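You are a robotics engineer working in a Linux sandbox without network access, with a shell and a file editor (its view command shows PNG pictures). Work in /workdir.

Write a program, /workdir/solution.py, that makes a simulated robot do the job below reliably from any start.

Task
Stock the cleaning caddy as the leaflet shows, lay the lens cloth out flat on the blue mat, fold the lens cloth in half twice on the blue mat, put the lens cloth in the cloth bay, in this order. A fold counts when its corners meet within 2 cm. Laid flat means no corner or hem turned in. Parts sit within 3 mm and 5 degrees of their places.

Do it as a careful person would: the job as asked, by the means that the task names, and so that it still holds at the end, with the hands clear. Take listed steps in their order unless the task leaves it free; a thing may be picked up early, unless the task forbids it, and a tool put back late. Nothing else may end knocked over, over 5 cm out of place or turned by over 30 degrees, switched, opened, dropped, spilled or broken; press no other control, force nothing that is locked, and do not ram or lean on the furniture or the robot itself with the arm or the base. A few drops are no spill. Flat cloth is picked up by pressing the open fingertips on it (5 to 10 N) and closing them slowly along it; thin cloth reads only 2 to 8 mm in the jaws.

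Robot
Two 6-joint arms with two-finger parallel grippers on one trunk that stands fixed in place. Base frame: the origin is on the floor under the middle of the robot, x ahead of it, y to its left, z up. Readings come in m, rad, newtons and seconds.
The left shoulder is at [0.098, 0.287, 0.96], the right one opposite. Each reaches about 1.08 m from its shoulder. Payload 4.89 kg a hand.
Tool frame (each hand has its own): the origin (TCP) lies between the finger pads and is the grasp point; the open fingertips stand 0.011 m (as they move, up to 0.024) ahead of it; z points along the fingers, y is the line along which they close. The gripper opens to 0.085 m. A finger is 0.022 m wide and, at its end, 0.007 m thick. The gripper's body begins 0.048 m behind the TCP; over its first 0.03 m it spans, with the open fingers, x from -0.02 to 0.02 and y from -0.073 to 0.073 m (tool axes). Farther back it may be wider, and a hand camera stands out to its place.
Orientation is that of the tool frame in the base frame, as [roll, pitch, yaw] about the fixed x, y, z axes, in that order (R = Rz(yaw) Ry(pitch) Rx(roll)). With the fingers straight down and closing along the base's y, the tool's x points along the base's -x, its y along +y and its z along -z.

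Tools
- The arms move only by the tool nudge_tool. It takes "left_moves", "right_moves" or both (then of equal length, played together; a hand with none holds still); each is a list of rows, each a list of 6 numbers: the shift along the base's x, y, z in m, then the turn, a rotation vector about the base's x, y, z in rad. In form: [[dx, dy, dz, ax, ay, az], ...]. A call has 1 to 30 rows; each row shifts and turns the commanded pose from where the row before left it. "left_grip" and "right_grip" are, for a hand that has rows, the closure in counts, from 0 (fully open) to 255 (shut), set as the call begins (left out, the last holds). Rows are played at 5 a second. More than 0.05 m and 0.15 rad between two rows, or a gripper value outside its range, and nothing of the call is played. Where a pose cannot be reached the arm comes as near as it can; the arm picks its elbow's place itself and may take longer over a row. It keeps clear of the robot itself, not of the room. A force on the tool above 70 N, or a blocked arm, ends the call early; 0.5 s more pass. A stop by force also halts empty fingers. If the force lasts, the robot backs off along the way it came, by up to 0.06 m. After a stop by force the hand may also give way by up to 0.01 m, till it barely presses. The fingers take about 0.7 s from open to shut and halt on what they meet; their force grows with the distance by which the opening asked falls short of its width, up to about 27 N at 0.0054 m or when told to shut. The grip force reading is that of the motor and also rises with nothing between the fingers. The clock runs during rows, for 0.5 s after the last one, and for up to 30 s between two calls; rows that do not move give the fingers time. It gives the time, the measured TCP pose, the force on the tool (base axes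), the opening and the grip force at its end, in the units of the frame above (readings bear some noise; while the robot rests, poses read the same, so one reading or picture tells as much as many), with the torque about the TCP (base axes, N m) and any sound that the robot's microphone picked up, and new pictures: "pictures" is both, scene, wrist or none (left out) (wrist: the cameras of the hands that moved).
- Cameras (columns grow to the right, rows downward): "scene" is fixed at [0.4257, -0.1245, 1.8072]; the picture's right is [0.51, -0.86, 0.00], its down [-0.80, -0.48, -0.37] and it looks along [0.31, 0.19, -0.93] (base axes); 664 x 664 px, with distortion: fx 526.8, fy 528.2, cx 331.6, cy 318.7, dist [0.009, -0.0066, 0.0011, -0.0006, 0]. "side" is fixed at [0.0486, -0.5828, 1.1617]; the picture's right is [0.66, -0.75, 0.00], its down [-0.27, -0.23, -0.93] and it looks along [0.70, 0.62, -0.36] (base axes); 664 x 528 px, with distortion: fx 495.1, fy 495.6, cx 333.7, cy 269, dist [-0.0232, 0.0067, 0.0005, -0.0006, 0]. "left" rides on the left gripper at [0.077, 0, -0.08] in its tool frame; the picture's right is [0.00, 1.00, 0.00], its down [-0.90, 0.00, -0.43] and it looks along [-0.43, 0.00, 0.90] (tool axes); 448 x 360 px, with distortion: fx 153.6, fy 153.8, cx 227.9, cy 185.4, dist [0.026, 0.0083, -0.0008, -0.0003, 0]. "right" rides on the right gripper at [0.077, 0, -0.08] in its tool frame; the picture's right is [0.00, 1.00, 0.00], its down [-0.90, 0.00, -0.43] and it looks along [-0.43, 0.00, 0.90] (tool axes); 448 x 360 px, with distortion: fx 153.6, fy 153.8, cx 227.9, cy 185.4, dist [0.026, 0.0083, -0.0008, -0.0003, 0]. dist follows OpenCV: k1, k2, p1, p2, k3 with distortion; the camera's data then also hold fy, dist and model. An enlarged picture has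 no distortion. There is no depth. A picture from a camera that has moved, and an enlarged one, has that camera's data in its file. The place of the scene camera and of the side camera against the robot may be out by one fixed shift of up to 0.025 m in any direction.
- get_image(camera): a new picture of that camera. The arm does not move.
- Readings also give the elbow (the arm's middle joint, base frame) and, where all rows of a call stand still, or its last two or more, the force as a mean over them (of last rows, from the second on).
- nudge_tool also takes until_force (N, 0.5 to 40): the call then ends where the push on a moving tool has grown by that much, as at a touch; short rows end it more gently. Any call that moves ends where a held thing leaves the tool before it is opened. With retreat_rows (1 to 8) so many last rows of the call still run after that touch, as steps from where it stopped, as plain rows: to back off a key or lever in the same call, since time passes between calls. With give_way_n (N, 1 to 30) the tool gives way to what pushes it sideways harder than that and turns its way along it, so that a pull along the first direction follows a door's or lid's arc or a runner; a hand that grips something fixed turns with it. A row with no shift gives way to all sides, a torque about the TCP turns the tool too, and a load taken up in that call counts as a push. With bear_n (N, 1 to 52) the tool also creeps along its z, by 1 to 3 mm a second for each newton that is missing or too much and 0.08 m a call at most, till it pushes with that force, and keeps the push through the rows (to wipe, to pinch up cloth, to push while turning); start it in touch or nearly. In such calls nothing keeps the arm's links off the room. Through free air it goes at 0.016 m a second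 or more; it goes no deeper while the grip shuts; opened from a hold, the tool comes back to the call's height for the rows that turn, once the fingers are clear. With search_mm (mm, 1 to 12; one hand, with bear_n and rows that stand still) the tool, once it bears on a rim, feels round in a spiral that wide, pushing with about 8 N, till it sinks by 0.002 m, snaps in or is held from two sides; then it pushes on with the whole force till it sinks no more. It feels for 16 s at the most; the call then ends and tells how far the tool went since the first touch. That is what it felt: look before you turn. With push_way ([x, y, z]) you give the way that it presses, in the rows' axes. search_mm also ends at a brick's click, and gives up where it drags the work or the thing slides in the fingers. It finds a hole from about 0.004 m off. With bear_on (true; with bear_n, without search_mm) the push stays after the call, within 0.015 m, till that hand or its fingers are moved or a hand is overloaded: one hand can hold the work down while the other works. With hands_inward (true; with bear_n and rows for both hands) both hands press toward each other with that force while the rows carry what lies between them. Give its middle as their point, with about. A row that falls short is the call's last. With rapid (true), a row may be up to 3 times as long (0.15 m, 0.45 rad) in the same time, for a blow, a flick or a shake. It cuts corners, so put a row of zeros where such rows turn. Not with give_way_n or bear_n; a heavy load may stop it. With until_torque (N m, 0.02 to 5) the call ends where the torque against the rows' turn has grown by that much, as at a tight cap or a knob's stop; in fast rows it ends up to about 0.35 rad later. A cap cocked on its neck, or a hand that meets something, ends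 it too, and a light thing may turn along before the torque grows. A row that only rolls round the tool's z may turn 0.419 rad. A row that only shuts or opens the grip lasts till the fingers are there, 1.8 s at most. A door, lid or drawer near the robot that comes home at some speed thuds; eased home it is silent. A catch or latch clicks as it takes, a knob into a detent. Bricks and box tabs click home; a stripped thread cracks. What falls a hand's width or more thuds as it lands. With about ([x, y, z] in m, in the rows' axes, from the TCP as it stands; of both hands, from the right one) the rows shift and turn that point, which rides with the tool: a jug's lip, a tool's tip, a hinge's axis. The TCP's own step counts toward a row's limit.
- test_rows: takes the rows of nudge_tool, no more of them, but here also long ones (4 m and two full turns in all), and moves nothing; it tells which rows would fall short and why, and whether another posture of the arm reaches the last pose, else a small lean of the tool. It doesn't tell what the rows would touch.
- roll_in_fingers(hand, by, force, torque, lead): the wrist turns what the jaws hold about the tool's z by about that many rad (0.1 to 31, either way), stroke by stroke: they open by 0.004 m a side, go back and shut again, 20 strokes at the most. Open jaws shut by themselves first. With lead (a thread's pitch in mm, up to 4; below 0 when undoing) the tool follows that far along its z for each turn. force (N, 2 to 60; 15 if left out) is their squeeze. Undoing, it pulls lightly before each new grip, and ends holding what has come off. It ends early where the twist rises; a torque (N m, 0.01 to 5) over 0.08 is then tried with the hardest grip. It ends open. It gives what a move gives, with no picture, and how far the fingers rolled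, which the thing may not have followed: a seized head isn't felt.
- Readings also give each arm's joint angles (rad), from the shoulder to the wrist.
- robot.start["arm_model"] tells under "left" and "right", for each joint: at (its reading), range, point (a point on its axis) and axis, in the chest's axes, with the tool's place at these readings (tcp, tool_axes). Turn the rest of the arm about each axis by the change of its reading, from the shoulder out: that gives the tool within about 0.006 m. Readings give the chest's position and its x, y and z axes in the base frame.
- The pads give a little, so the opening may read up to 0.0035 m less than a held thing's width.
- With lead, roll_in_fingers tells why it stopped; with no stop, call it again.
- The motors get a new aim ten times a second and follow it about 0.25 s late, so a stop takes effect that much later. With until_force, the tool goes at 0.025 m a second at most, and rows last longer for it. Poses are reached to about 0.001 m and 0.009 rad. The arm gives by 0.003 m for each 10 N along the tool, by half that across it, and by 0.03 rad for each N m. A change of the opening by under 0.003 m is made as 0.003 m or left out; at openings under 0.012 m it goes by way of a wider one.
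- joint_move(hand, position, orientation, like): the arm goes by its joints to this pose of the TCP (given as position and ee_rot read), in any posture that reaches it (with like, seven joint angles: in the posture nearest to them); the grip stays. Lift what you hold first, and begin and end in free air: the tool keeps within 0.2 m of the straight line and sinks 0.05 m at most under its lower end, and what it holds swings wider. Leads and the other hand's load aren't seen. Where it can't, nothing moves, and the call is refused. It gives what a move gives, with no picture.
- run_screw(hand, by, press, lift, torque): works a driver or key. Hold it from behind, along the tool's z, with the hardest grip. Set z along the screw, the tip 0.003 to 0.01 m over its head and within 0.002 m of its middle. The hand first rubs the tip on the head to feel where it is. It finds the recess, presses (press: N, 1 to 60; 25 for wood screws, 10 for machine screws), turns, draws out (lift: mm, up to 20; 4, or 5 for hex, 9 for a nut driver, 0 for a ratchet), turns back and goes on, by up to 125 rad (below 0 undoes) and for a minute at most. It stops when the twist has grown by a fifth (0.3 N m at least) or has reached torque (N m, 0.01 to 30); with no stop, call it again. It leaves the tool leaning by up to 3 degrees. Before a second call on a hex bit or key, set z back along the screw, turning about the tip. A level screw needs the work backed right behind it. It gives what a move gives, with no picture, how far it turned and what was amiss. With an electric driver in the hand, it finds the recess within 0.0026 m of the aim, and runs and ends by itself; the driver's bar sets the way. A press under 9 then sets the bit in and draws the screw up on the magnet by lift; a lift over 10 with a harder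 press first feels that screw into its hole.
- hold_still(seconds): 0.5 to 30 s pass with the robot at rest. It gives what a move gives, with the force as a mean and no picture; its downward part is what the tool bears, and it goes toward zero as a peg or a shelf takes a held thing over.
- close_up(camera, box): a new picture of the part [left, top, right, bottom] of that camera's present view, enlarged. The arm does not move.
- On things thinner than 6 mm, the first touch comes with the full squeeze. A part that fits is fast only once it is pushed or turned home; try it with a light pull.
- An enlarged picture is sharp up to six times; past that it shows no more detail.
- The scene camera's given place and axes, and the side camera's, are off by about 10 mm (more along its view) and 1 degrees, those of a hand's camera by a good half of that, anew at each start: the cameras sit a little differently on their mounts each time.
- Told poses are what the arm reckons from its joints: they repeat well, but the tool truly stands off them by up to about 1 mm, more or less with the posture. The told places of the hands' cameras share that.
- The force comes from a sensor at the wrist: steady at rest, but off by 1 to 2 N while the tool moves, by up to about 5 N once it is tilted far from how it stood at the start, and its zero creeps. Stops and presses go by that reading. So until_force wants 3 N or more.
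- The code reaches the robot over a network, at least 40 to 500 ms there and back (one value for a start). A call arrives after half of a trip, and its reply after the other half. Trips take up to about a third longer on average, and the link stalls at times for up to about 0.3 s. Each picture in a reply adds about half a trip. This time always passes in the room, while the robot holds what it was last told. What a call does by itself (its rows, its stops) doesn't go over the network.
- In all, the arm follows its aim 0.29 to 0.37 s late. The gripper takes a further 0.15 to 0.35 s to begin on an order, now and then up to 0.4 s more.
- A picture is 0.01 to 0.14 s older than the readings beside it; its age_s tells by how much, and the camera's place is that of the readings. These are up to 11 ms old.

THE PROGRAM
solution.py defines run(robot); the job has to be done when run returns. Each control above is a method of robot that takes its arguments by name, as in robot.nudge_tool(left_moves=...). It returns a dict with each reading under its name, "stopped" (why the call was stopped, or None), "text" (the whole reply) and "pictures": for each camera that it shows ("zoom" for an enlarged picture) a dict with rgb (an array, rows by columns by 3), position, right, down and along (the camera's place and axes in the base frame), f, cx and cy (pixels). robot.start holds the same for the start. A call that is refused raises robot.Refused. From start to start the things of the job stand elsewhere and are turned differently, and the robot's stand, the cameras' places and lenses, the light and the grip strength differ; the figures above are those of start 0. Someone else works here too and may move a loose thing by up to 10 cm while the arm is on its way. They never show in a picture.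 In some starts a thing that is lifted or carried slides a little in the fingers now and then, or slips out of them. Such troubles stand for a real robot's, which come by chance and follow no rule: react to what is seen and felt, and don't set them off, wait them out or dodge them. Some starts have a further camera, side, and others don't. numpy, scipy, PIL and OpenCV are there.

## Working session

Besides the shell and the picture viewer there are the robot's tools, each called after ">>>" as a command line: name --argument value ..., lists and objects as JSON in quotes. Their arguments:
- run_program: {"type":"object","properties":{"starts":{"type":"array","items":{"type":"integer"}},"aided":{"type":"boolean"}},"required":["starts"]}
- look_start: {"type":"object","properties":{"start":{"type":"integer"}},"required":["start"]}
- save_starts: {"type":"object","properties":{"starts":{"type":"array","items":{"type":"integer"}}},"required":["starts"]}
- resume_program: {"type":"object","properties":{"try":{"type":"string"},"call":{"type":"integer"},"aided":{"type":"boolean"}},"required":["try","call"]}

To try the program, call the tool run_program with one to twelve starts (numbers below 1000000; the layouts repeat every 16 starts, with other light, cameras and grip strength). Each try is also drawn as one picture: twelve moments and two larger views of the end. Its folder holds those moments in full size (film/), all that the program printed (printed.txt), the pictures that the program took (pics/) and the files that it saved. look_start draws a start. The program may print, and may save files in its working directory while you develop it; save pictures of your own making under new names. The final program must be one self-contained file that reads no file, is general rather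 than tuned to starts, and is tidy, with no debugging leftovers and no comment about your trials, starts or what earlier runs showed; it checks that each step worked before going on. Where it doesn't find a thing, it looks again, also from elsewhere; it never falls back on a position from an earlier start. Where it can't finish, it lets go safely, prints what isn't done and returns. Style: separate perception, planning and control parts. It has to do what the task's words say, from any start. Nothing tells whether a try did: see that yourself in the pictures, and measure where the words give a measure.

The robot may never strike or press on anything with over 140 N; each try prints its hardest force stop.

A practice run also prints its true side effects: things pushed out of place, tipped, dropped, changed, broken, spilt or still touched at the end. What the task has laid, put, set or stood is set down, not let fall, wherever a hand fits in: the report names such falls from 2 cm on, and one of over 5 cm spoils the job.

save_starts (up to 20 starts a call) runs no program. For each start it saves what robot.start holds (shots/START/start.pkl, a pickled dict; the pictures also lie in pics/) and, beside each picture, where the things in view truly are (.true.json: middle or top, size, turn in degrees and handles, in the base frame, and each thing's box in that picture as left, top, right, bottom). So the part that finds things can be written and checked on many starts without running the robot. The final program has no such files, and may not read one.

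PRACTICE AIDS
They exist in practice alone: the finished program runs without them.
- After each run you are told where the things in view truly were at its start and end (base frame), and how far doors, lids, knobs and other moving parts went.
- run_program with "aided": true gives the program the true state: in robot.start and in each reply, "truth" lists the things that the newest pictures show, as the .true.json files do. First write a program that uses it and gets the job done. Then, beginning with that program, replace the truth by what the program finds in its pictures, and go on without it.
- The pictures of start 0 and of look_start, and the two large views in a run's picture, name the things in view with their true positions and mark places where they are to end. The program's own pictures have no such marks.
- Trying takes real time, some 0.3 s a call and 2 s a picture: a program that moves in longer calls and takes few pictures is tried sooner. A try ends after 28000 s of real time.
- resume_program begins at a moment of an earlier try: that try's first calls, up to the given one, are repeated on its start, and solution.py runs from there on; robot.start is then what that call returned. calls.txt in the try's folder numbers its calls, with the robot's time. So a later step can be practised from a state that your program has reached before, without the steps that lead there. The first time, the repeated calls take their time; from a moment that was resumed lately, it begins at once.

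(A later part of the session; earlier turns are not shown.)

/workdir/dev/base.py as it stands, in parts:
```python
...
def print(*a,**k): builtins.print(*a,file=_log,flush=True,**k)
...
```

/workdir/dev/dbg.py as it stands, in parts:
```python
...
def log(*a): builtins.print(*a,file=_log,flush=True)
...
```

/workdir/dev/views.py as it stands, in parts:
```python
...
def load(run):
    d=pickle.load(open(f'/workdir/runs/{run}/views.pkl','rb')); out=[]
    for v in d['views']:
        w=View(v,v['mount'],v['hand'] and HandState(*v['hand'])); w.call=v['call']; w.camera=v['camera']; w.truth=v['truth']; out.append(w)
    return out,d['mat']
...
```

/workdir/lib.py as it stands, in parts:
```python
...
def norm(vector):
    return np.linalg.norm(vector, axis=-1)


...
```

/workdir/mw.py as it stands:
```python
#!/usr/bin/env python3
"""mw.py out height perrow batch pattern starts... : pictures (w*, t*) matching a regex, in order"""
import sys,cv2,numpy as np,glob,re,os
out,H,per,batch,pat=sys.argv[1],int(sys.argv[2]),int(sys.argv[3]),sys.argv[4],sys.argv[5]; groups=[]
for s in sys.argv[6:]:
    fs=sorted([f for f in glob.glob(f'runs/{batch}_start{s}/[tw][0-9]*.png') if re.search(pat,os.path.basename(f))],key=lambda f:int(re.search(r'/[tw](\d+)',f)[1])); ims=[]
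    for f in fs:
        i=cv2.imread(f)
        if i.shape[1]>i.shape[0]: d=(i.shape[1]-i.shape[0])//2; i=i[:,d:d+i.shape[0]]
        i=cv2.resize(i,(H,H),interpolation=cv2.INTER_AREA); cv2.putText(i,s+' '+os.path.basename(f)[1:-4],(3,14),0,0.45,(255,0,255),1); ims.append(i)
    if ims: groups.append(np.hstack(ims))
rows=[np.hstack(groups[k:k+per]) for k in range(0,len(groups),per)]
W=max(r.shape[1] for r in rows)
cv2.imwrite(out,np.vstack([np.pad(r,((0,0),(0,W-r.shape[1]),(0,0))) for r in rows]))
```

```bash
cd /workdir; for s in 14 30 46 62 1 17 2 18 12 28 11; do echo "== $s $(head -1 runs/030_start$s/log.txt)"; grep -E "squeeze|taut|spread|pinch|carry|stopped|short" runs/030_start$s/log.txt | sed -E 's/chords.*rect/rect/; s/err.*//; s/squeeze (left|right) ([0-9.]+) \[.*\]/sq \1 \2/' | tr '\n' ';' | sed -E 's/ +/ /g; s/spread/\n  spread/g'; echo; done; python3 mw.py v/a.png 300 1 030 '^t' 14 30 46 62 1 17; python3 mw.py v/b.png 300 1 030 '^t' 2 18 12 28 11
```

```text
== 14 (0.012, 0.006, 0.004, 0.3, 0.05, 7, 0, 0.7, 0.01, 0.04)
 sq left 0.0030 0.0; sq left 0.0042 0.0; sq left 0.0054 0.0016; sq left 0.0066 0.0013; sq left 0.0078 0.0026; sq right 0.0060 0.0019; [89 154] stopped: stopped in row 14 (left hand): the force on the tool changed by as much as was asked; the commanded pose now lies on the row's line, as far along as t;taut 0.294 [0.0019, 0.0019]; 
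  spread 0.950 rect [0.316 0.301] folds 103 gaps [299. 301. 295. 294. 424. 417.] ;pinch [0.0026, 0.0026]; [102 188] stopped: stopped in row 7 (left hand): the force on the tool changed by as much as was asked; the commanded pose now lies on the row's line, as far along as th;taut 0.270 [0.0026, 0.0026]; 
  spread 0.484 rect [0.156 0.309] folds 78 gaps [ 17. 7. 302. 297. 302. 297.] ;pinch [0.0035, 0.0026]; [118 220] stopped: stopped in row 5 (right hand): the force on the tool changed by as much as was asked; the commanded pose now lies on the row's line, as far along as t;taut 0.121 [0.0035, 0.0026]; 
  spread 0.247 rect [0.151 0.167] folds 641 gaps [18. 12. 20. 13. 31. 4.] ;carry [0.0038, 0.0016]; 
  spread 0.251 rect [0.149 0.172] folds 609 gaps [21. 6. 26. 9. 30. 6.] ;
== 30 (0.01, 0.007, 0.002, 0.3, 0.05, 7, 0.4, 0.9, 0.01, 0.035)
 sq left 0.0030 0.0; sq left 0.0042 0.0; sq left 0.0054 0.0; sq left 0.0066 0.002; sq right 0.0070 0.0015; [85 153] stopped: stopped in row 13 (left hand): the force on the tool changed by as much as was asked; the commanded pose now lies on the row's line, as far along as t;taut 0.286 [0.002, 0.0015]; 
  spread 0.947 rect [0.319 0.3 ] folds 0 gaps [302. 301. 293. 296. 426. 417.] ;pinch [0.0027, 0.0027]; [98 190] stopped: stopped in row 7 (left hand): the force on the tool changed by as much as was asked; the commanded pose now lies on the row's line, as far along as th;taut 0.271 [0.0027, 0.0027]; 
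  spread 0.480 rect [0.154 0.311] folds 0 gaps [ 22. 6. 302. 295. 306. 291.] ;pinch [0.0045, 0.0075]; [114 222] stopped: stopped in row 5 (right hand): the force on the tool changed by as much as was asked; the commanded pose now lies on the row's line, as far along as t;taut 0.118 [0.004, 0.0027]; 
  spread 0.223 rect [0.156 0.147] folds 221 gaps [21. 8. 18. 23. 23. 22.] ;carry [0.0047, 0.0025]; 
  spread 0.233 rect [0.145 0.166] folds 270 gaps [36. 7. 25. 15. 26. 15.] ;
== 46 (0.014, 0.006, 0.007, 0.3, 0.05, 7, 0.4, 0.7, 0.016, 0.04)
 sq left 0.0030 0.0025; sq right 0.0060 0.0022;taut 0.297 [0.0025, 0.0022]; 
  spread 0.921 rect [0.303 0.311] folds 60 gaps [291. 289. 298. 300. 425. 408.] ;pinch [0.0025, 0.0029]; [86 196] stopped: stopped in row 8 (right hand): the force on the tool changed by as much as was asked; the commanded pose now lies on the row's line, as far along as t;taut 0.270 [0.0025, 0.0029]; 
  spread 0.482 rect [0.152 0.312] folds 64 gaps [ 18. 12. 302. 294. 309. 287.] ;pinch [0.0047, 0.0029]; [102 234] stopped: stopped in row 4 (left hand): the force on the tool changed by as much as was asked; the commanded pose now lies on the row's line, as far along as th;taut 0.114 [0.0029, 0.0025]; 
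  spread 0.221 rect [0.153 0.161] folds 1057 gaps [21. 22. 33. 12. 33. 19.] ;carry [0.0036, 0.0029]; 
  spread 0.222 rect [0.164 0.144] folds 1437 gaps [24. 23. 45. 9. 30. 22.] ;
== 62 (0.012, 0.008, 0.004, 0.5, 0.05, 7, 0, 0.9, 0.016, 0.035)
 sq left 0.0030 0.0; sq left 0.0042 0.0024; sq right 0.0080 0.002; [77 138] stopped: stopped in row 14 (left hand): the force on the tool changed by as much as was asked; the commanded pose now lies on the row's line, as far along as t;taut 0.293 [0.0024, 0.002]; 
  spread 0.939 rect [0.301 0.314] folds 98 gaps [294. 300. 292. 295. 421. 414.] ;pinch [0.004, 0.0035]; [90 173] stopped: stopped in row 7 (left hand): the force on the tool changed by as much as was asked; the commanded pose now lies on the row's line, as far along as th;taut 0.270 [0.0024, 0.0024]; 
  spread 0.481 rect [0.152 0.313] folds 78 gaps [ 21. 15. 301. 296. 306. 292.] ;pinch [0.0084, 0.004]; [106 205] stopped: stopped in row 5 (right hand): the force on the tool changed by as much as was asked; the commanded pose now lies on the row's line, as far along as t;taut 0.121 [0.0079, 0.002]; 
  spread 0.239 rect [0.153 0.156] folds 725 gaps [30. 33. 8. 6. 32. 30.] ;carry [0.0044, 0.0035]; 
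  spread 0.235 rect [0.153 0.155] folds 559 gaps [40. 27. 24. 9. 47. 21.] ;
== 1 (0.014, 0.005, 0.004, 0.15, 0.05, 7, 0.4, 0.7, 0.006, 0.03)
 sq left 0.0030 0.0019; sq right 0.0050 0.0019;taut 0.296 [0.0023, 0.0015]; 
  spread 0.926 rect [0.301 0.313] folds 437 gaps [291. 300. 292. 293. 422. 409.] ;pinch [0.0091, 0.0023]; [86 169] stopped: stopped in row 8 (right hand): the force on the tool changed by as much as was asked; the commanded pose now lies on the row's line, as far along as t;taut 0.258 [0.0023, 0.0023]; 
  spread 0.483 rect [0.155 0.321] folds 491 gaps [ 26. 19. 299. 293. 317. 275.] ;pinch [0.0023, 0.003]; [102 200] stopped: stopped in row 5 (right hand): the force on the tool changed by as much as was asked; the commanded pose now lies on the row's line, as far along as t;taut 0.124 [0.0023, 0.0019]; 
  spread 0.237 rect [0.155 0.16 ] folds 690 gaps [12. 37. 33. 16. 5. 23.] ;carry [0.0023, 0.0027]; 
  spread 0.241 rect [0.16 0.147] folds 784 gaps [16. 18. 9. 12. 16. 15.] ;
== 17 (0.012, 0.006, 0.004, 0.3, 0.04, 7, 0.7, 0.5, 0.01, 0.04)
 sq left 0.0030 0.0; sq left 0.0042 0.002; sq right 0.0060 0.0012; [77 132] stopped: stopped in row 13 (left hand): the force on the tool changed by as much as was asked; the commanded pose now lies on the row's line, as far along as t;taut 0.285 [0.002, 0.0012]; 
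  spread 0.949 rect [0.319 0.302] folds 2 gaps [302. 300. 294. 297. 428. 416.] ;pinch [0.0024, 0.0024]; [90 165] stopped: stopped in row 7 (left hand): the force on the tool changed by as much as was asked; the commanded pose now lies on the row's line, as far along as th;taut 0.271 [0.0024, 0.0024]; 
  spread 0.474 rect [0.153 0.313] folds 19 gaps [ 19. 9. 303. 296. 303. 296.] ;pinch [0.0032, 0.002]; [106 195] stopped: stopped in row 7 (left hand): the force on the tool changed by as much as was asked; the commanded pose now lies on the row's line, as far along as th;taut 0.124 [0.0032, 0.002]; 
  spread 0.242 rect [0.154 0.156] folds 260 gaps [ 5. 8. 16. 17. 22. 11.] ;carry [0.0044, 0.0041]; 
  spread 0.248 rect [0.175 0.15 ] folds 355 gaps [10. 5. 38. 32. 42. 28.] ;
== 2 (0.01, 0.006, 0.004, 0.3, 0.04, 5, 0, 0.9, 0.02, 0.03)
 sq left 0.0030 0.0; sq left 0.0042 0.0; sq left 0.0054 0.0023; sq right 0.0060 0.0021;taut 0.296 [0.0023, 0.0016]; 
  spread 0.946 rect [0.302 0.317] folds 55 gaps [297. 301. 294. 296. 423. 417.] ;pinch [0.0023, 0.0028]; [90 180] stopped: stopped in row 7 (left hand): the force on the tool changed by as much as was asked; the commanded pose now lies on the row's line, as far along as th;taut 0.269 [0.0023, 0.0028]; 
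  spread 0.469 rect [0.153 0.309] folds 6 gaps [ 62. 9. 300. 271. 299. 273.] ;pinch [0.0037, 0.0023]; [106 212] stopped: stopped in row 6 (right hand): the force on the tool changed by as much as was asked; the commanded pose now lies on the row's line, as far along as t;taut 0.119 [0.0032, 0.0023]; 
  spread 0.244 rect [0.151 0.17 ] folds 187 gaps [28. 14. 28. 13. 41. 7.] ;carry [0.0039, 0.0023]; 
  spread 0.239 rect [0.168 0.147] folds 322 gaps [25. 10. 23. 7. 32. 5.] ;
== 18 (0.014, 0.007, 0.002, 0.5, 0.04, 10, 0.4, 0.7, 0.02, 0.04)
 sq left 0.0030 0.002; sq right 0.0070 0.0; sq right 0.0082 0.0; sq right 0.0094 0.0017;taut 0.296 [0.0017, 0.0017]; 
  spread 0.932 rect [0.301 0.306] folds 91 gaps [293. 283. 297. 299. 420. 408.] ;pinch [0.0023, 0.0035]; [90 156] stopped: stopped in row 7 (left hand): the force on the tool changed by as much as was asked; the commanded pose now lies on the row's line, as far along as th;taut 0.271 [0.0023, 0.0029]; 
  spread 0.470 rect [0.152 0.309] folds 13 gaps [ 18. 8. 301. 292. 303. 291.] ;pinch [0.0041, 0.0064]; [106 191] stopped: stopped in row 6 (right hand): the force on the tool changed by as much as was asked; the commanded pose now lies on the row's line, as far along as t;taut 0.124 [0.0035, 0.002]; 
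  spread 0.236 rect [0.167 0.148] folds 324 gaps [27. 5. 24. 5. 29. 4.] ;carry [0.0052, 0.0041]; 
  spread 0.235 rect [0.149 0.157] folds 342 gaps [29. 9. 15. 10. 24. 15.] ;
== 12 (0.012, 0.007, 0.0, 0.3, 0.05, 7, 0.7, 0.9, 0.01, 0.03)
 sq left 0.0030 0.0; sq left 0.0042 0.002; sq right 0.0070 0.0016; [77 150] stopped: stopped in row 14 (right hand): the force on the tool changed by as much as was asked; the commanded pose now lies on the row's line, as far along as ;taut 0.293 [0.0023, 0.0016]; 
  spread 0.949 rect [0.318 0.301] folds 13 gaps [302. 302. 292. 294. 426. 416.] ;pinch [0.0036, 0.0023]; [90 186] stopped: stopped in row 7 (right hand): the force on the tool changed by as much as was asked; the commanded pose now lies on the row's line, as far along as t;taut 0.271 [0.0023, 0.0023]; 
  spread 0.484 rect [0.156 0.312] folds 32 gaps [ 18. 7. 302. 293. 301. 294.] ;pinch [0.0, 0.0029]; [105 218] stopped: stopped in row 3 (left hand): the held thing left the tool; the commanded pose is now the measured one;stopped in row 3 (left hand): the held thing left the tool; the commanded pose is now the measured one;taut 0.144 [0.0, 0.002];
== 28 (0.016, 0.006, 0.004, 0.0, 0.05, 7, 0.4, 0.5, 0.016, 0.05)
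 sq left 0.0030 0.0023; sq right 0.0060 0.002; [73 139] stopped: stopped in row 14 (left hand): the force on the tool changed by as much as was asked; the commanded pose now lies on the row's line, as far along as t;taut 0.288 [0.0023, 0.002]; 
  spread 0.937 rect [0.315 0.301] folds 0 gaps [297. 300. 289. 296. 423. 413.] ;pinch [0.0023, 0.0023]; [86 173] stopped: stopped in row 7 (left hand): the force on the tool changed by as much as was asked; the commanded pose now lies on the row's line, as far along as th;taut 0.271 [0.0023, 0.0023]; 
  spread 0.475 rect [0.154 0.31 ] folds 21 gaps [ 18. 3. 302. 296. 303. 295.] ;pinch [0.0095, 0.0079]; [102 205] stopped: stopped in row 5 (left hand): the force on the tool changed by as much as was asked; the commanded pose now lies on the row's line, as far along as th;taut 0.115 [0.0095, 0.0029]; 
  spread 0.245 rect [0.182 0.167] folds 2067 gaps [108. 157. 18. 83. 165. 94.] ;carry [0.0, 0.0029]; 
  spread 0.161 rect [0.164 0.151] folds 1650 gaps [ 41. 104. 101. 60. 100. 97.] ;
== 11 (0.014, 0.006, 0.006, 0.5, 0.06, 7, 0.4, 0.7, 0.012, 0.05)
 sq left 0.0030 0.0; sq left 0.0042 0.0021; sq right 0.0060 0.0021; [73 158] stopped: stopped in row 14 (left hand): the force on the tool changed by as much as was asked; the commanded pose now lies on the row's line, as far along as t;taut 0.294 [0.0025, 0.0021]; 
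  spread 0.940 rect [0.314 0.302] folds 30 gaps [296. 300. 291. 296. 422. 414.] ;pinch [0.0025, 0.0029]; [86 196] stopped: stopped in row 7 (left hand): the force on the tool changed by as much as was asked; the commanded pose now lies on the row's line, as far along as th;taut 0.272 [0.0025, 0.0029]; 
  spread 0.474 rect [0.152 0.313] folds 96 gaps [ 17. 9. 301. 294. 305. 291.] ;pinch [0.0036, 0.0104]; [102 231] stopped: stopped in row 4 (right hand): the force on the tool changed by as much as was asked; the commanded pose now lies on the row's line, as far along as t;taut 0.114 [0.0036, 0.0029]; 
  spread 0.212 rect [0.158 0.143] folds 421 gaps [25. 8. 17. 8. 21. 15.] ;carry [0.004, 0.004]; 
  spread 0.217 rect [0.166 0.147] folds 544 gaps [37. 6. 33. 7. 30. 9.] ;
```

View /workdir/v/a.png

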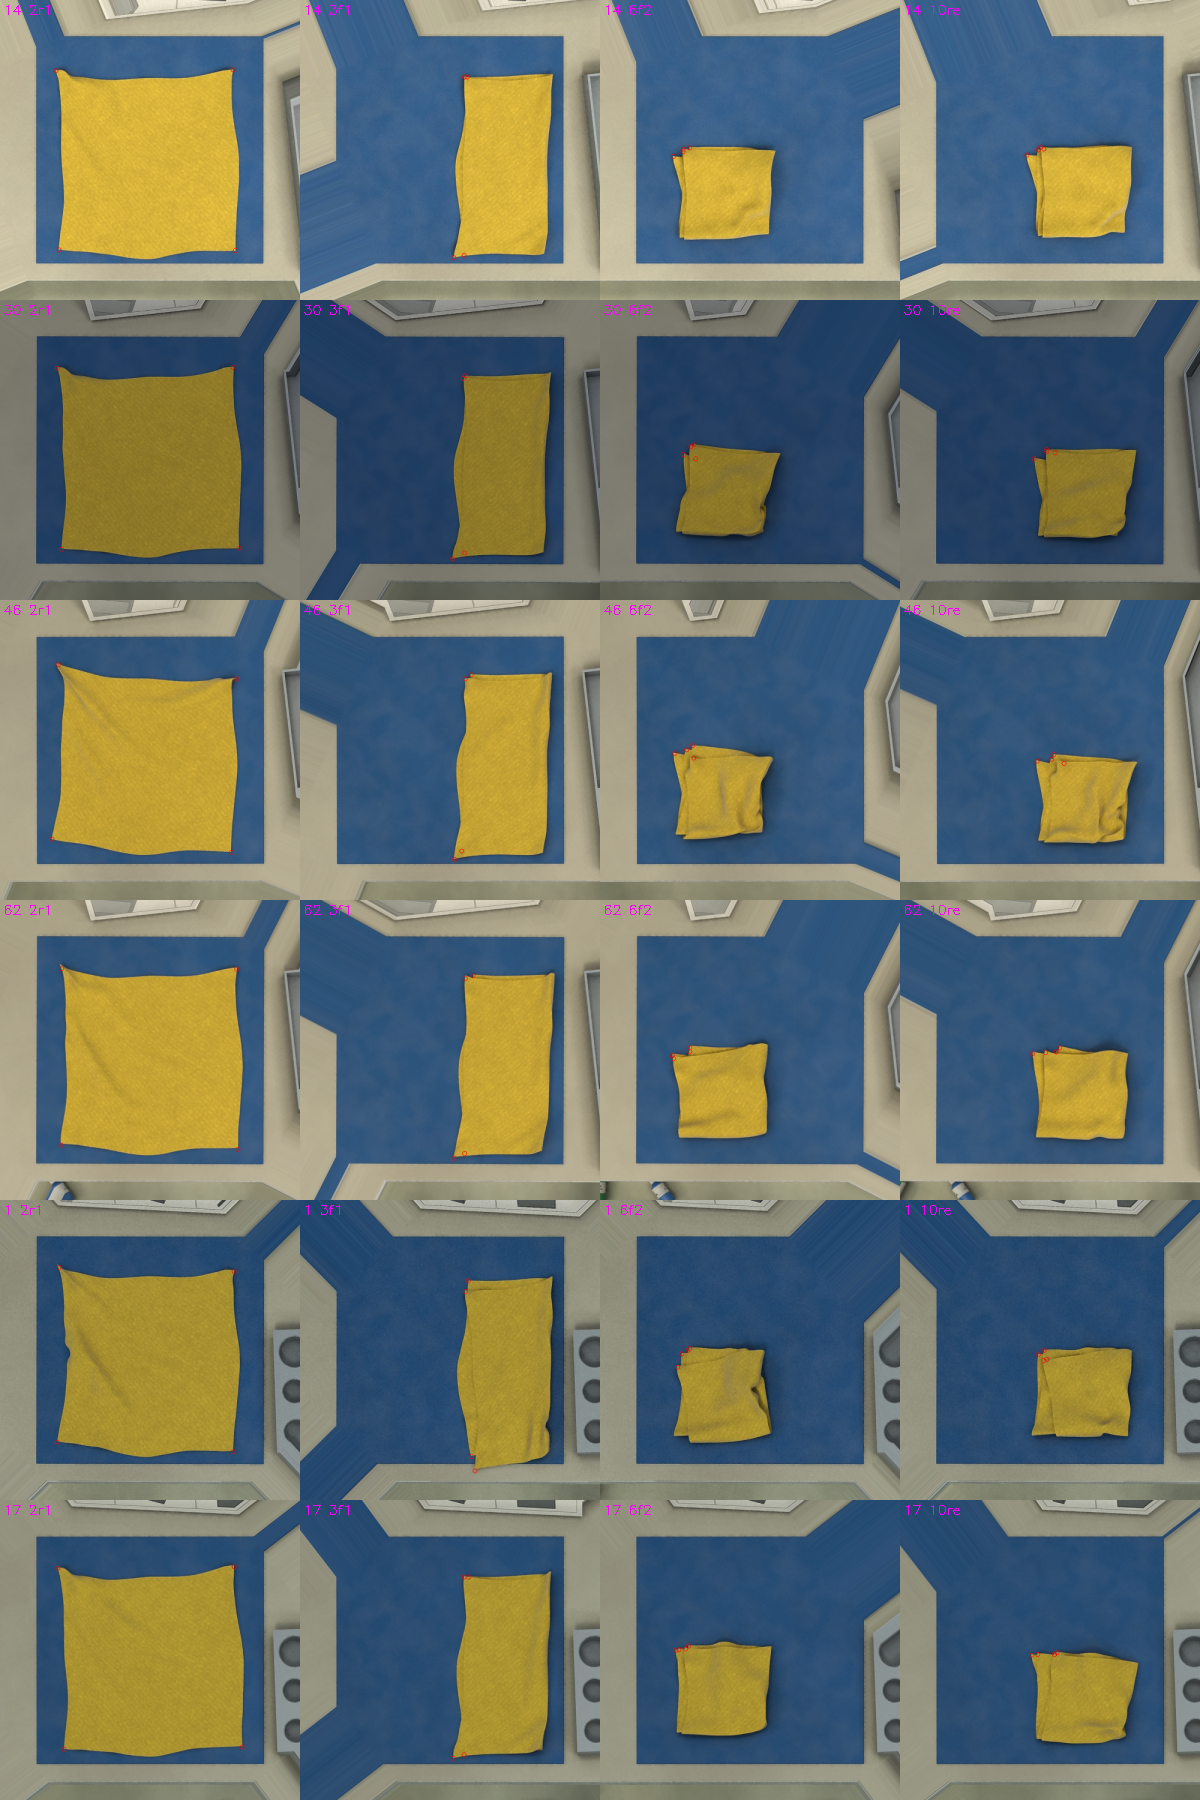

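View /workdir/v/b.png

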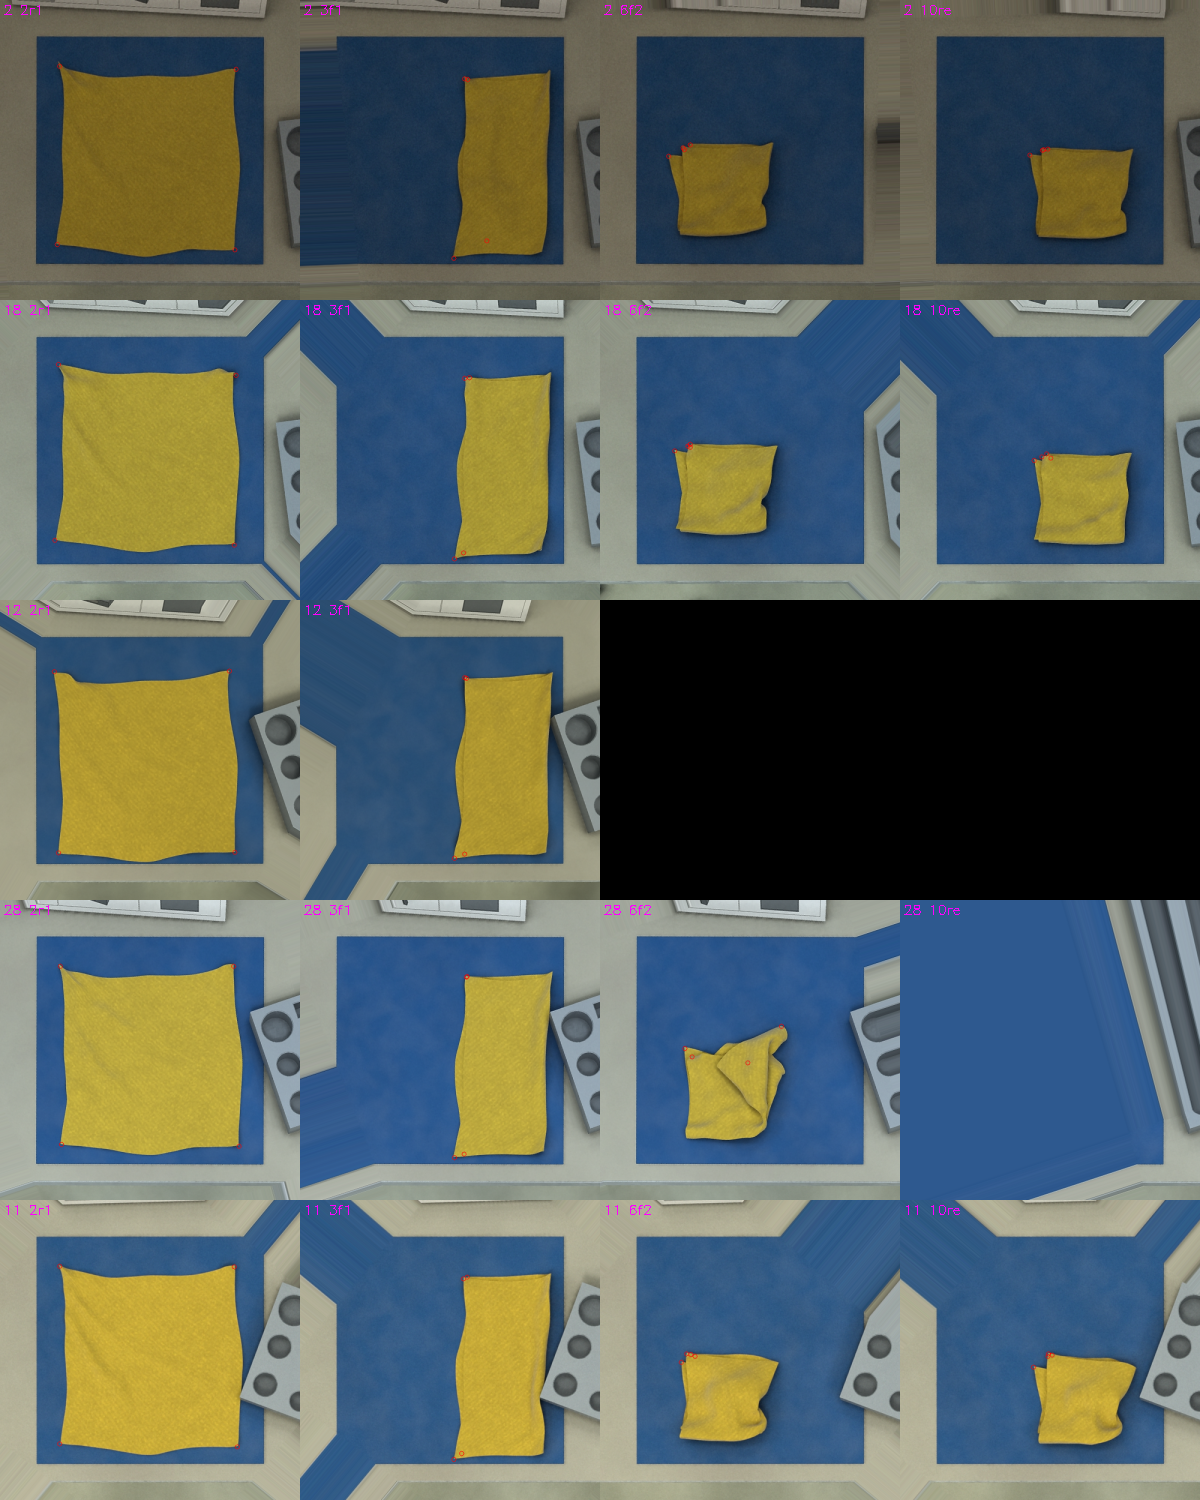

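```bash
cd /workdir && cat > gaps.py <<'E'
import sys,re,ast,numpy as np
np.set_printoptions(precision=0,suppress=True,linewidth=220,sign=' ')
batch,tags=sys.argv[1],sys.argv[2].split(',')
for tag in tags:
    print('--',tag); R=[]
    for s in sys.argv[3:]:
        L=open(f'runs/{batch}_start{s}/log.txt').read().split('\n')
        for l in L:
            m=re.match(r'\[\d+ \d+\] %s cloth (\[\[.*\]\]) (\S+) (\S+)'%tag,l)
            if m:
                T=np.array(ast.literal_eval(m[1]))*1000
                if tag=='r1': d=T-T.mean(0); d[:,:2]-=np.array([[150,150],[150,-150],[-150,-150],[-150,150]])
                elif tag=='f1': d=np.array([T[0]-T[3],T[1]-T[2],T[2]-T[3]])
                else: d=T-T.mean(0)
                R.append(d); G=np.linalg.norm(T[:,None]-T[None],axis=2)
                print('%4s'%s,' | '.join(' '.join('%4d'%v for v in r[:2]) for r in d),'  z',(T[:,2]-742).astype(int),'max %d'%(max(G[0,3],G[1,2]) if tag=='f1' else G.max()),m[2],m[3],L[0][:90] if tag==tags[-1] else '')
    if R: print(' med',' | '.join(' '.join('%4d'%v for v in r[:2]) for r in np.median(R,0)))
E
python3 gaps.py 030 r1,f1,hang,f2,re 14 30 46 62 1 17 2 18 11; python3 mw.py v/a.png 230 1 030 '^w' 14 30 46 62 17 2 18 11
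```

```text
-- r1
  14    0    0 |    0    4 |    0    0 |    0   -5   z [ 1  5  6  1] max 423 1.0 0.751 
  30    0    0 |    1    7 |    0   -2 |   -1   -6   z [ 3  3  1  1] max 426 1.0 0.751 
  46    7   -6 |  -17   -3 |   -6    5 |   16    4   z [ 7  2  1  1] max 425 0.98 0.756 
  62   -1   -3 |   -2    4 |   -2    2 |    5   -2   z [ 17   5   1   1] max 421 0.99 0.759 
   1    1   -5 |   -5    2 |   -5    4 |   10   -2   z [ 13   4   4   1] max 422 0.98 0.758 
  17    0    2 |    1    8 |    1   -4 |   -2   -7   z [ 2  6  2  1] max 427 1.0 0.751 
   2    2   -4 |   -3    1 |   -4    3 |    5    0   z [ 15   2   1   1] max 423 1.0 0.757 
  18    2   -4 |  -15    0 |    2    2 |   10    1   z [ 1  1  6  1] max 420 0.99 0.756 
  11    0   -3 |   -1    5 |   -1    0 |    3   -3   z [ 11   6   4   1] max 422 0.99 0.753 
 med    0   -3 |   -2    4 |   -1    2 |    5   -2
-- f1
  14   -4   17 |    0    4 |  297   -5   z [ 1  7  1  1] max 17 0.52 0.768 
  30  -10   20 |   -4    3 |  295   -1   z [ 1  5  1  1] max 22 0.53 0.759 
  46  -14   12 |   -7   10 |  294  -16   z [ 2  1  1  1] max 18 0.53 0.758 
  62   -8   18 |   -4   13 |  296  -14   z [ 9  8  1  2] max 20 0.53 0.768 
   1  -24   -6 |  -18    5 |  293    5   z [ 8  4  1  1] max 25 0.54 0.768 
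  17   -6   18 |    0    8 |  296   -8   z [ 1  4  1  1] max 18 0.52 0.768 
   2  -29   55 |    1    5 |  269   32   z [ 7  8  1  6] max 62 0.51 0.761 
  18  -10   15 |   -1    8 |  292  -10   z [ 2  1  1  1] max 18 0.52 0.768 
  11  -10   13 |   -3    6 |  294   -9   z [ 7  7  1  1] max 17 0.52 0.763 
 med  -10   17 |   -3    6 |  294   -8
-- hang
  14 -153    3 |  146    2 |  148  -12 | -140    5   z [ 27  24  30  30] max 302 0.11 0.916 
  14   -5   12 |   10   -6 |    0  -12 |   -5    5   z [ 22  26  20  22] max 25 0.1 0.915 
  30 -156    5 |  141   -3 |  152   -9 | -138    7   z [ 25  25  30  29] max 309 0.1 0.917 
  30  -10    4 |   14    0 |    8   -1 |  -12   -3   z [ 24  32  23  26] max 26 0.14 0.919 
  46 -156   14 |  139  -12 |  153  -14 | -137   12   z [ 23  29  32  30] max 311 0.11 0.915 
  46  -12   10 |    9   -4 |    6  -10 |   -4    3   z [ 22  45  21  23] max 35 0.12 0.918 
  62 -156   11 |  143   -1 |  151  -15 | -139    5   z [ 23  25  34  33] max 309 0.12 0.916 
  62  -13    8 |   14    7 |    6  -10 |   -8   -4   z [ 20  38  18  21] max 33 0.1 0.915 
   1 -158   10 |  135    2 |  154   -7 | -132   -6   z [ 50  27  26  39] max 314 0.11 0.917 
   1  -12    3 |   10    1 |    9  -11 |   -7    6   z [ 27  56  25  25] max 36 0.11 0.923 
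  17 -154    5 |  144   -1 |  150   -9 | -140    6   z [ 24  23  28  27] max 305 0.1 0.915 
  17   -7   11 |   13   -9 |   -1  -11 |   -5   10   z [ 21  27  17  22] max 30 0.09 0.914 
   2 -160    7 |  139   -3 |  147   -9 | -127    5   z [ 21  26  35  30] max 308 0.12 0.918 
   2  -11   20 |    8   -3 |    7  -11 |   -4   -6   z [ 23  28  16  19] max 37 0.11 0.916 
  18 -152   11 |  145   -9 |  148  -15 | -141   12   z [ 22  27  35  33] max 302 0.11 0.916 
  18    0   11 |    4   -7 |   -1   -7 |   -2    2   z [ 17  23  14  15] max 20 0.09 0.912 
  11 -154   15 |  145    0 |  147  -16 | -139    2   z [ 20  24  36  30] max 304 0.09 0.917 
  11  -20   10 |   22   -3 |   16   -4 |  -19   -3   z [ 33  38  33  36] max 45 0.13 0.927 
 med  -86   10 |   79   -3 |   82  -10 |  -73    5
-- f2
  14   -8   14 |    3   -1 |    5  -12 |    0   -1   z [ 5  5  1  3] max 30 0.27 0.774 
  30   -5   12 |    7    0 |   10   -4 |  -12   -7   z [ 2  6  1  3] max 23 0.26 0.775 
  46   -2   20 |  -10  -11 |   10   -9 |    3    0   z [ 4  7  1  3] max 33 0.25 0.779 
  62   -3   15 |   -8   13 |    9  -14 |    3  -14   z [ 2  8  1  1] max 33 0.28 0.768 
   1    7   -6 |  -20   11 |   10   -9 |    1    4   z [ 1  5  3  1] max 36 0.27 0.791 
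  17   -2   10 |    0   -5 |    4  -10 |   -1    5   z [ 3  5  2  4] max 22 0.28 0.769 
   2  -11   21 |    3   -2 |    8  -14 |    0   -4   z [ 1  7  1  1] max 40 0.28 0.772 
  18   -6   18 |    1   -3 |    4   -7 |    0   -7   z [ 6  1  1  1] max 28 0.28 0.777 
  11   -9   12 |    4    3 |    3   -4 |    0  -11   z [ 2  6  2  1] max 25 0.25 0.777 
 med   -5   14 |    1   -1 |    8   -9 |    0   -4
-- re
  14   -8   17 |    5   -5 |    2  -10 |    1   -1   z [ 4  4  2  2] max 29 0.28 0.767 (0.012, 0.006, 0.004, 0.3, 0.05, 7, 0, 0.7, 0.01, 0.04)
  30   -9   19 |    2   -1 |    5   -1 |    0  -15   z [ 2  7  1  1] max 36 0.27 0.773 (0.01, 0.007, 0.002, 0.3, 0.05, 7, 0.4, 0.9, 0.01, 0.035)
  46   -2   24 |   -6  -20 |    8   -3 |    0    0   z [ 5  6  1  2] max 45 0.26 0.778 (0.014, 0.006, 0.007, 0.3, 0.05, 7, 0.4, 0.7, 0.016, 0.04)
  62   -3   27 |   -1    5 |    6  -19 |    0  -13   z [  2  11   2   1] max 47 0.27 0.777 (0.012, 0.008, 0.004, 0.5, 0.05, 7, 0, 0.9, 0.016, 0.035)
   1   -5   -5 |   -7    0 |    9   -1 |    2    8   z [ 1  8  1  1] max 18 0.28 0.772 (0.014, 0.005, 0.004, 0.15, 0.05, 7, 0.4, 0.7, 0.006, 0.03)
  17   -1   22 |    0  -15 |    2  -19 |    0   12   z [ 5  3  2  6] max 42 0.28 0.77 (0.012, 0.006, 0.004, 0.3, 0.04, 7, 0.7, 0.5, 0.01, 0.04)
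   2   -6   18 |    1   -2 |    3  -11 |    2   -4   z [ 1  6  2  1] max 31 0.27 0.769 (0.01, 0.006, 0.004, 0.3, 0.04, 5, 0, 0.9, 0.02, 0.03)
  18   -5   15 |    0    2 |    5   -5 |   -1  -12   z [ 6  1  1  1] max 28 0.28 0.768 (0.014, 0.007, 0.002, 0.5, 0.04, 10, 0.4, 0.7, 0.02, 0.04)
  11  -15   20 |    7   -5 |    3   -4 |    5  -11   z [ 4  7  2  1] max 37 0.25 0.778 (0.014, 0.006, 0.006, 0.5, 0.06, 7, 0.4, 0.7, 0.012, 0.05)
 med   -5   19 |    0   -2 |    5   -5 |    0   -4
```

View /workdir/v/a.png

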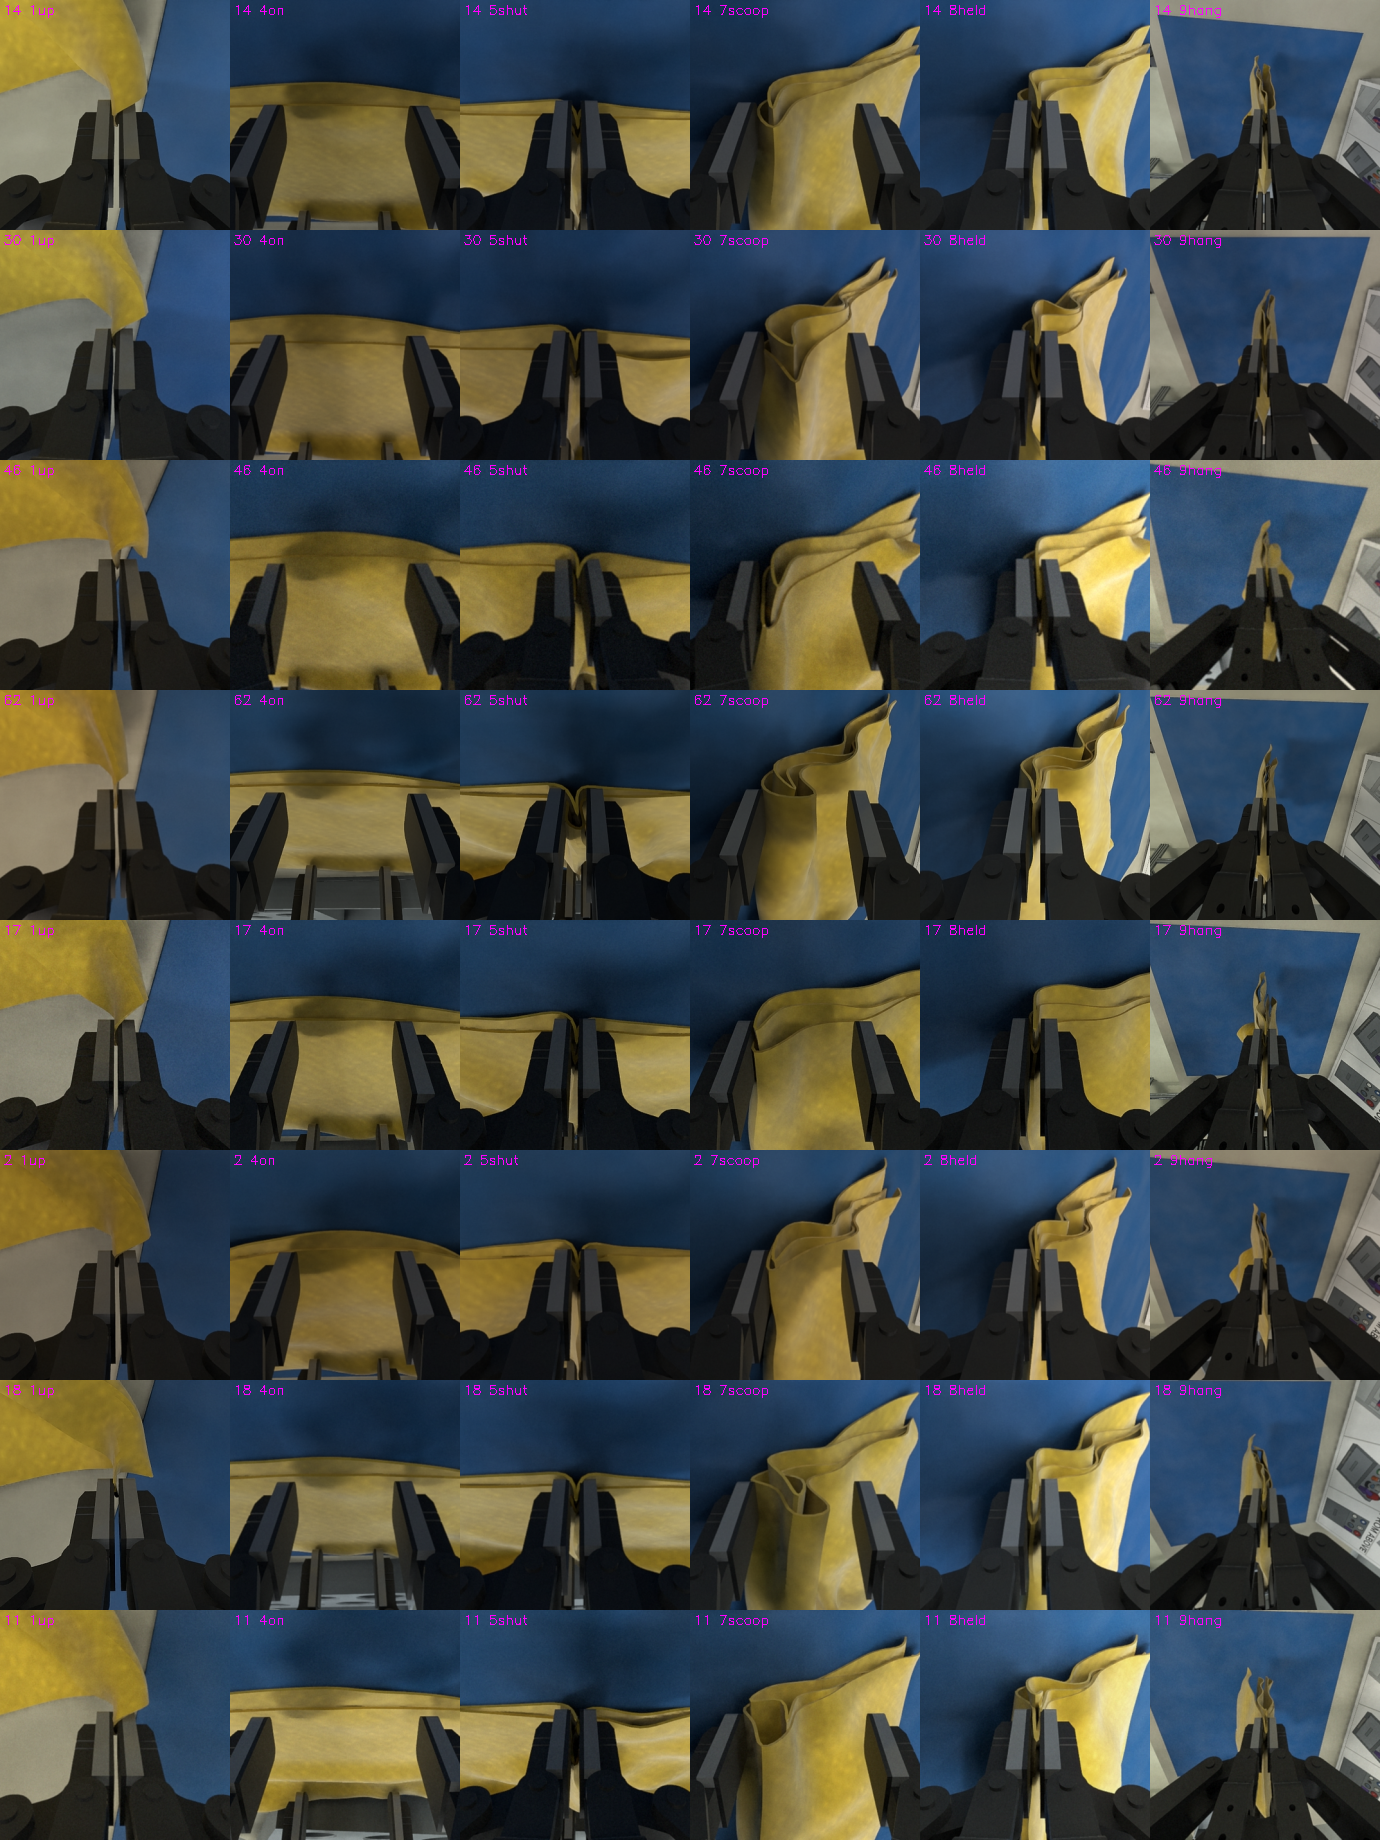

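```bash
cd /workdir && cat > /tmp/g.py <<'E'
import json,glob
for s in range(16):
    f=glob.glob(f'shots/{s}/**/*scene*.true.json',recursive=True)
    t=json.load(open(f[0])); t=t if isinstance(t,list) else t.get('things',t)
    d={x['name']:x for x in t}
    print(s,d['blue mat']['top'],d['cleaning caddy']['centre'],d['cleaning caddy']['yaw'], d['lens cloth']['centre'])
print(d['lens cloth']); print(d['cloth bay']); print(d['cleaning caddy'])
E
python3 /tmp/g.py; cat src/g_caddy.py; tail -12 runs/023_start1/log.txt
```

```text
0 [0.818, -0.025, 0.742] [0.836, -0.302, 0.756] -15.0 [0.885, 0.273, 0.747]
1 [0.818, -0.125, 0.742] [0.748, -0.5, 0.755] 2.0 [0.906, 0.209, 0.747]
2 [0.868, -0.075, 0.742] [0.825, -0.462, 0.755] 7.0 [0.956, 0.259, 0.747]
3 [0.868, -0.125, 0.742] [0.934, -0.315, 0.757] 166.0 [0.969, 0.25, 0.747]
4 [0.818, -0.075, 0.742] [0.833, -0.379, 0.756] -70.0 [0.906, 0.259, 0.747]
5 [0.818, -0.075, 0.742] [0.792, -0.235, 0.757] 150.0 [0.906, 0.259, 0.747]
6 [0.818, 0.025, 0.742] [0.843, -0.274, 0.756] -172.0 [0.907, 0.359, 0.747]
7 [0.868, -0.125, 0.742] [0.915, -0.357, 0.757] 169.0 [0.956, 0.209, 0.747]
8 [0.818, -0.075, 0.742] [0.825, -0.312, 0.757] 54.0 [0.906, 0.259, 0.747]
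9 [0.818, -0.075, 0.742] [0.832, -0.338, 0.756] 79.0 [0.958, 0.311, 0.747]
10 [0.818, -0.025, 0.742] [0.829, -0.33, 0.756] -132.0 [0.887, 0.283, 0.747]
11 [0.868, -0.075, 0.742] [0.821, -0.416, 0.756] -20.0 [0.956, 0.259, 0.747]
12 [0.818, 0.025, 0.742] [0.827, -0.33, 0.756] 19.0 [0.907, 0.359, 0.747]
13 [0.818, -0.075, 0.742] [0.843, -0.288, 0.757] -151.0 [0.887, 0.239, 0.747]
14 [0.818, -0.075, 0.742] [0.79, -0.414, 0.755] 96.0 [0.906, 0.259, 0.747]
15 [0.868, -0.125, 0.742] [0.797, -0.316, 0.757] 174.0 [0.956, 0.209, 0.747]
{'name': 'lens cloth', 'centre': [0.956, 0.209, 0.747], 'corners': [[0.903, 0.067, 0.757], [1.093, 0.208, 0.749], [1.087, 0.233, 0.741], [0.867, 0.312, 0.753]], 'top_z': 0.766, 'own_corners': [[0.944, 0.301, 0.756], [0.939, 0.083, 0.741], [0.964, 0.247, 0.744], [0.966, 0.154, 0.757]], 'lies_open': 0.35, 'box': [173, 124, 314, 244]}
{'name': 'cloth bay', 'top': [0.804, -0.25, 0.747], 'size': [0.19, 0.188], 'yaw': 174.0}
{'name': 'cleaning caddy', 'centre': [0.797, -0.316, 0.757], 'size': [0.2, 0.33, 0.03], 'yaw': 174.0, 'tilt': 1, 'foot_top_z': [0.74, 0.774], 'box': [414, 244, 623, 395]}

# ---------------------------------------------------------------- perception: the caddy

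@dataclass
class Caddy:
    pose: np.ndarray    # x, y, yaw
    top: float
    score: float = 0.0

    def point(self, x, y, depth=0.0):
        return placed([x, y, -depth], self.pose, self.top)

    def seated(self, kind):
        return Part(kind, self.point(*kind.well, WELL_DEPTH), about_z(self.pose[2]))


def caddy_outline(step, filled=()):
    """Points and directions of the edges on the caddy's top, in its own frame."""
    shapes = [rectangle(0, 0, CADDY, 0), rectangle(0, BAY_MIDDLE, BAY, 0)]
    pieces = [along_outline(shape, 2 * step) for shape in shapes]
    for kind in KINDS:
        if kind in filled:
            continue
        if kind.length:
            rim = rectangle(*kind.well, (2 * kind.radius + 0.002, kind.length + 0.002), -0.001)
        else:
            rim = circle(*kind.well, kind.radius + 0.0012, -0.001, int(2 * np.pi * kind.radius / step))
        pieces.append(along_outline(rim, step))
    return np.vstack([points for points, _ in pieces]), np.vstack([directions for _, directions in pieces])


def fit_caddy(guess, view, reach, filled=()):
    """The caddy near a guess, by the edges on its top."""
    points, directions = caddy_outline(0.005, filled)
    caddy = guess
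    for motions, reaches in (([0, 1, 5], [reach, reach, 7 * reach]), ([0, 1, 5, 2], [0.0015, 0.0015, 0.01, 0.0007])):
        twist, score = align(view, placed(points, caddy.pose, caddy.top), directions @ about_z(caddy.pose[2]).T,
                             caddy.point(0, 0), np.eye(6)[motions], reaches)
        caddy = Caddy(caddy.pose + twist[[0, 1, 5]], caddy.top + twist[2], score)
    return caddy


def search_caddy(view, middle, span, top, filled=()):
    """The best match for the caddy with its middle within `span` (x, y) of a point."""
    cell, margin, turns = 0.002, 0.2, 12
    xs, ys = (middle[k] + np.arange(-span[k] - margin, span[k] + margin, cell) for k in (0, 1))
    pixels = view.pixel(np.stack(np.meshgrid(xs, ys, [top], indexing="ij"), axis=-1)[:, :, 0])
    plan = cv2.GaussianBlur(np.log(view.sample(pixels).mean(axis=-1) + 20), (0, 0), 0.7)
    along_x, along_y = np.gradient(plan)
    steps = []
    for angle in np.arange(turns) * np.pi / turns:
        across = abs(along_y * np.cos(angle) - along_x * np.sin(angle))
        along = abs(along_x * np.cos(angle) + along_y * np.sin(angle))
        step = np.tanh(np.maximum(across - 2 * along, 0) / 0.04) * view.shows(pixels)
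        steps.append(np.ascontiguousarray(cv2.dilate(step.astype(np.float32), np.ones((4, 4)))[::2, ::2]))
    points, directions = caddy_outline(0.012, filled)
    edge = int(margin / cell / 2)
    rows, columns = np.array(steps[0].shape) - 2 * edge
    guesses = []
    for yaw in np.arange(0, 2 * np.pi, np.pi / 45):
        cells = np.rint(placed(points, (0, 0, yaw))[:, :2] / cell / 2).astype(int) + edge
        kinds = np.rint((np.arctan2(directions[:, 1], directions[:, 0]) + yaw) / np.pi * turns).astype(int) % turns
        votes = sum(steps[k][i:i + rows, j:j + columns] for k, (i, j) in zip(kinds, cells))
        i, j = np.unravel_index(votes.argmax(), votes.shape)
        guesses.append(Caddy(np.array([xs[2 * (i + edge)], ys[2 * (j + edge)], wrap(yaw)]), top, votes[i, j]))
    guesses.sort(key=lambda caddy: -caddy.score)
    return max((fit_caddy(guess, view, 0.007, filled) for guess in guesses[:4]), key=lambda caddy: caddy.score)

  way [18, 18, 18, 18, 18]
[135 200]   held 0.1 deg [0. 0. 0.] lens tissue pack 0.81 [ 0.4 -0.3  0.9] tilt 0
  way [18, 18, 18, 34, 34, 34, 34, 36, 49, 51, 51, 51]
[137 204]   held 0.3 deg [0. 0. 0.] lens tissue pack 0.73 [-0.4 -0.9  0.9] tilt 0
[138 204]   wrist caddy 0.72 [ 0.7105 -0.1069  0.012 ] top 0.7742 err [1.5 0.1] -0.3 None
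   [140 209] stopped: stopped in row 1 (left hand): the force on the tool changed by as much as was asked; the commanded pose now lies on the row's line, as far along as th
  depth left [-0.0001 -0.0004 -0.0003] [-0.3 -0.2  1.6]
[141 209]   held 4.6 deg [-0.007  0.     0.004] lens tissue pack 0.75 [ 0.  -7.9 -3.3] tilt 0
[144 212]   seated False lens tissue pack 0.70 [-0.2 -0.2  1.2] tilt 0
lifted [ 0.6  0.8 -2.3] [0.01, -0.29, 0.05] [228.9, 153]
dragged [ 0.   5.2 -3. ] [-0.03, 0.06, 0.19] 0.0042 [248.2, 154]
[160 256] after drag caddy 0.89 [ 0.7645 -0.5652  0.0093] top 0.7720 err [-0.5 -0.2] -0.5 [ 0.7678 -0.5652 -0.0021]
```

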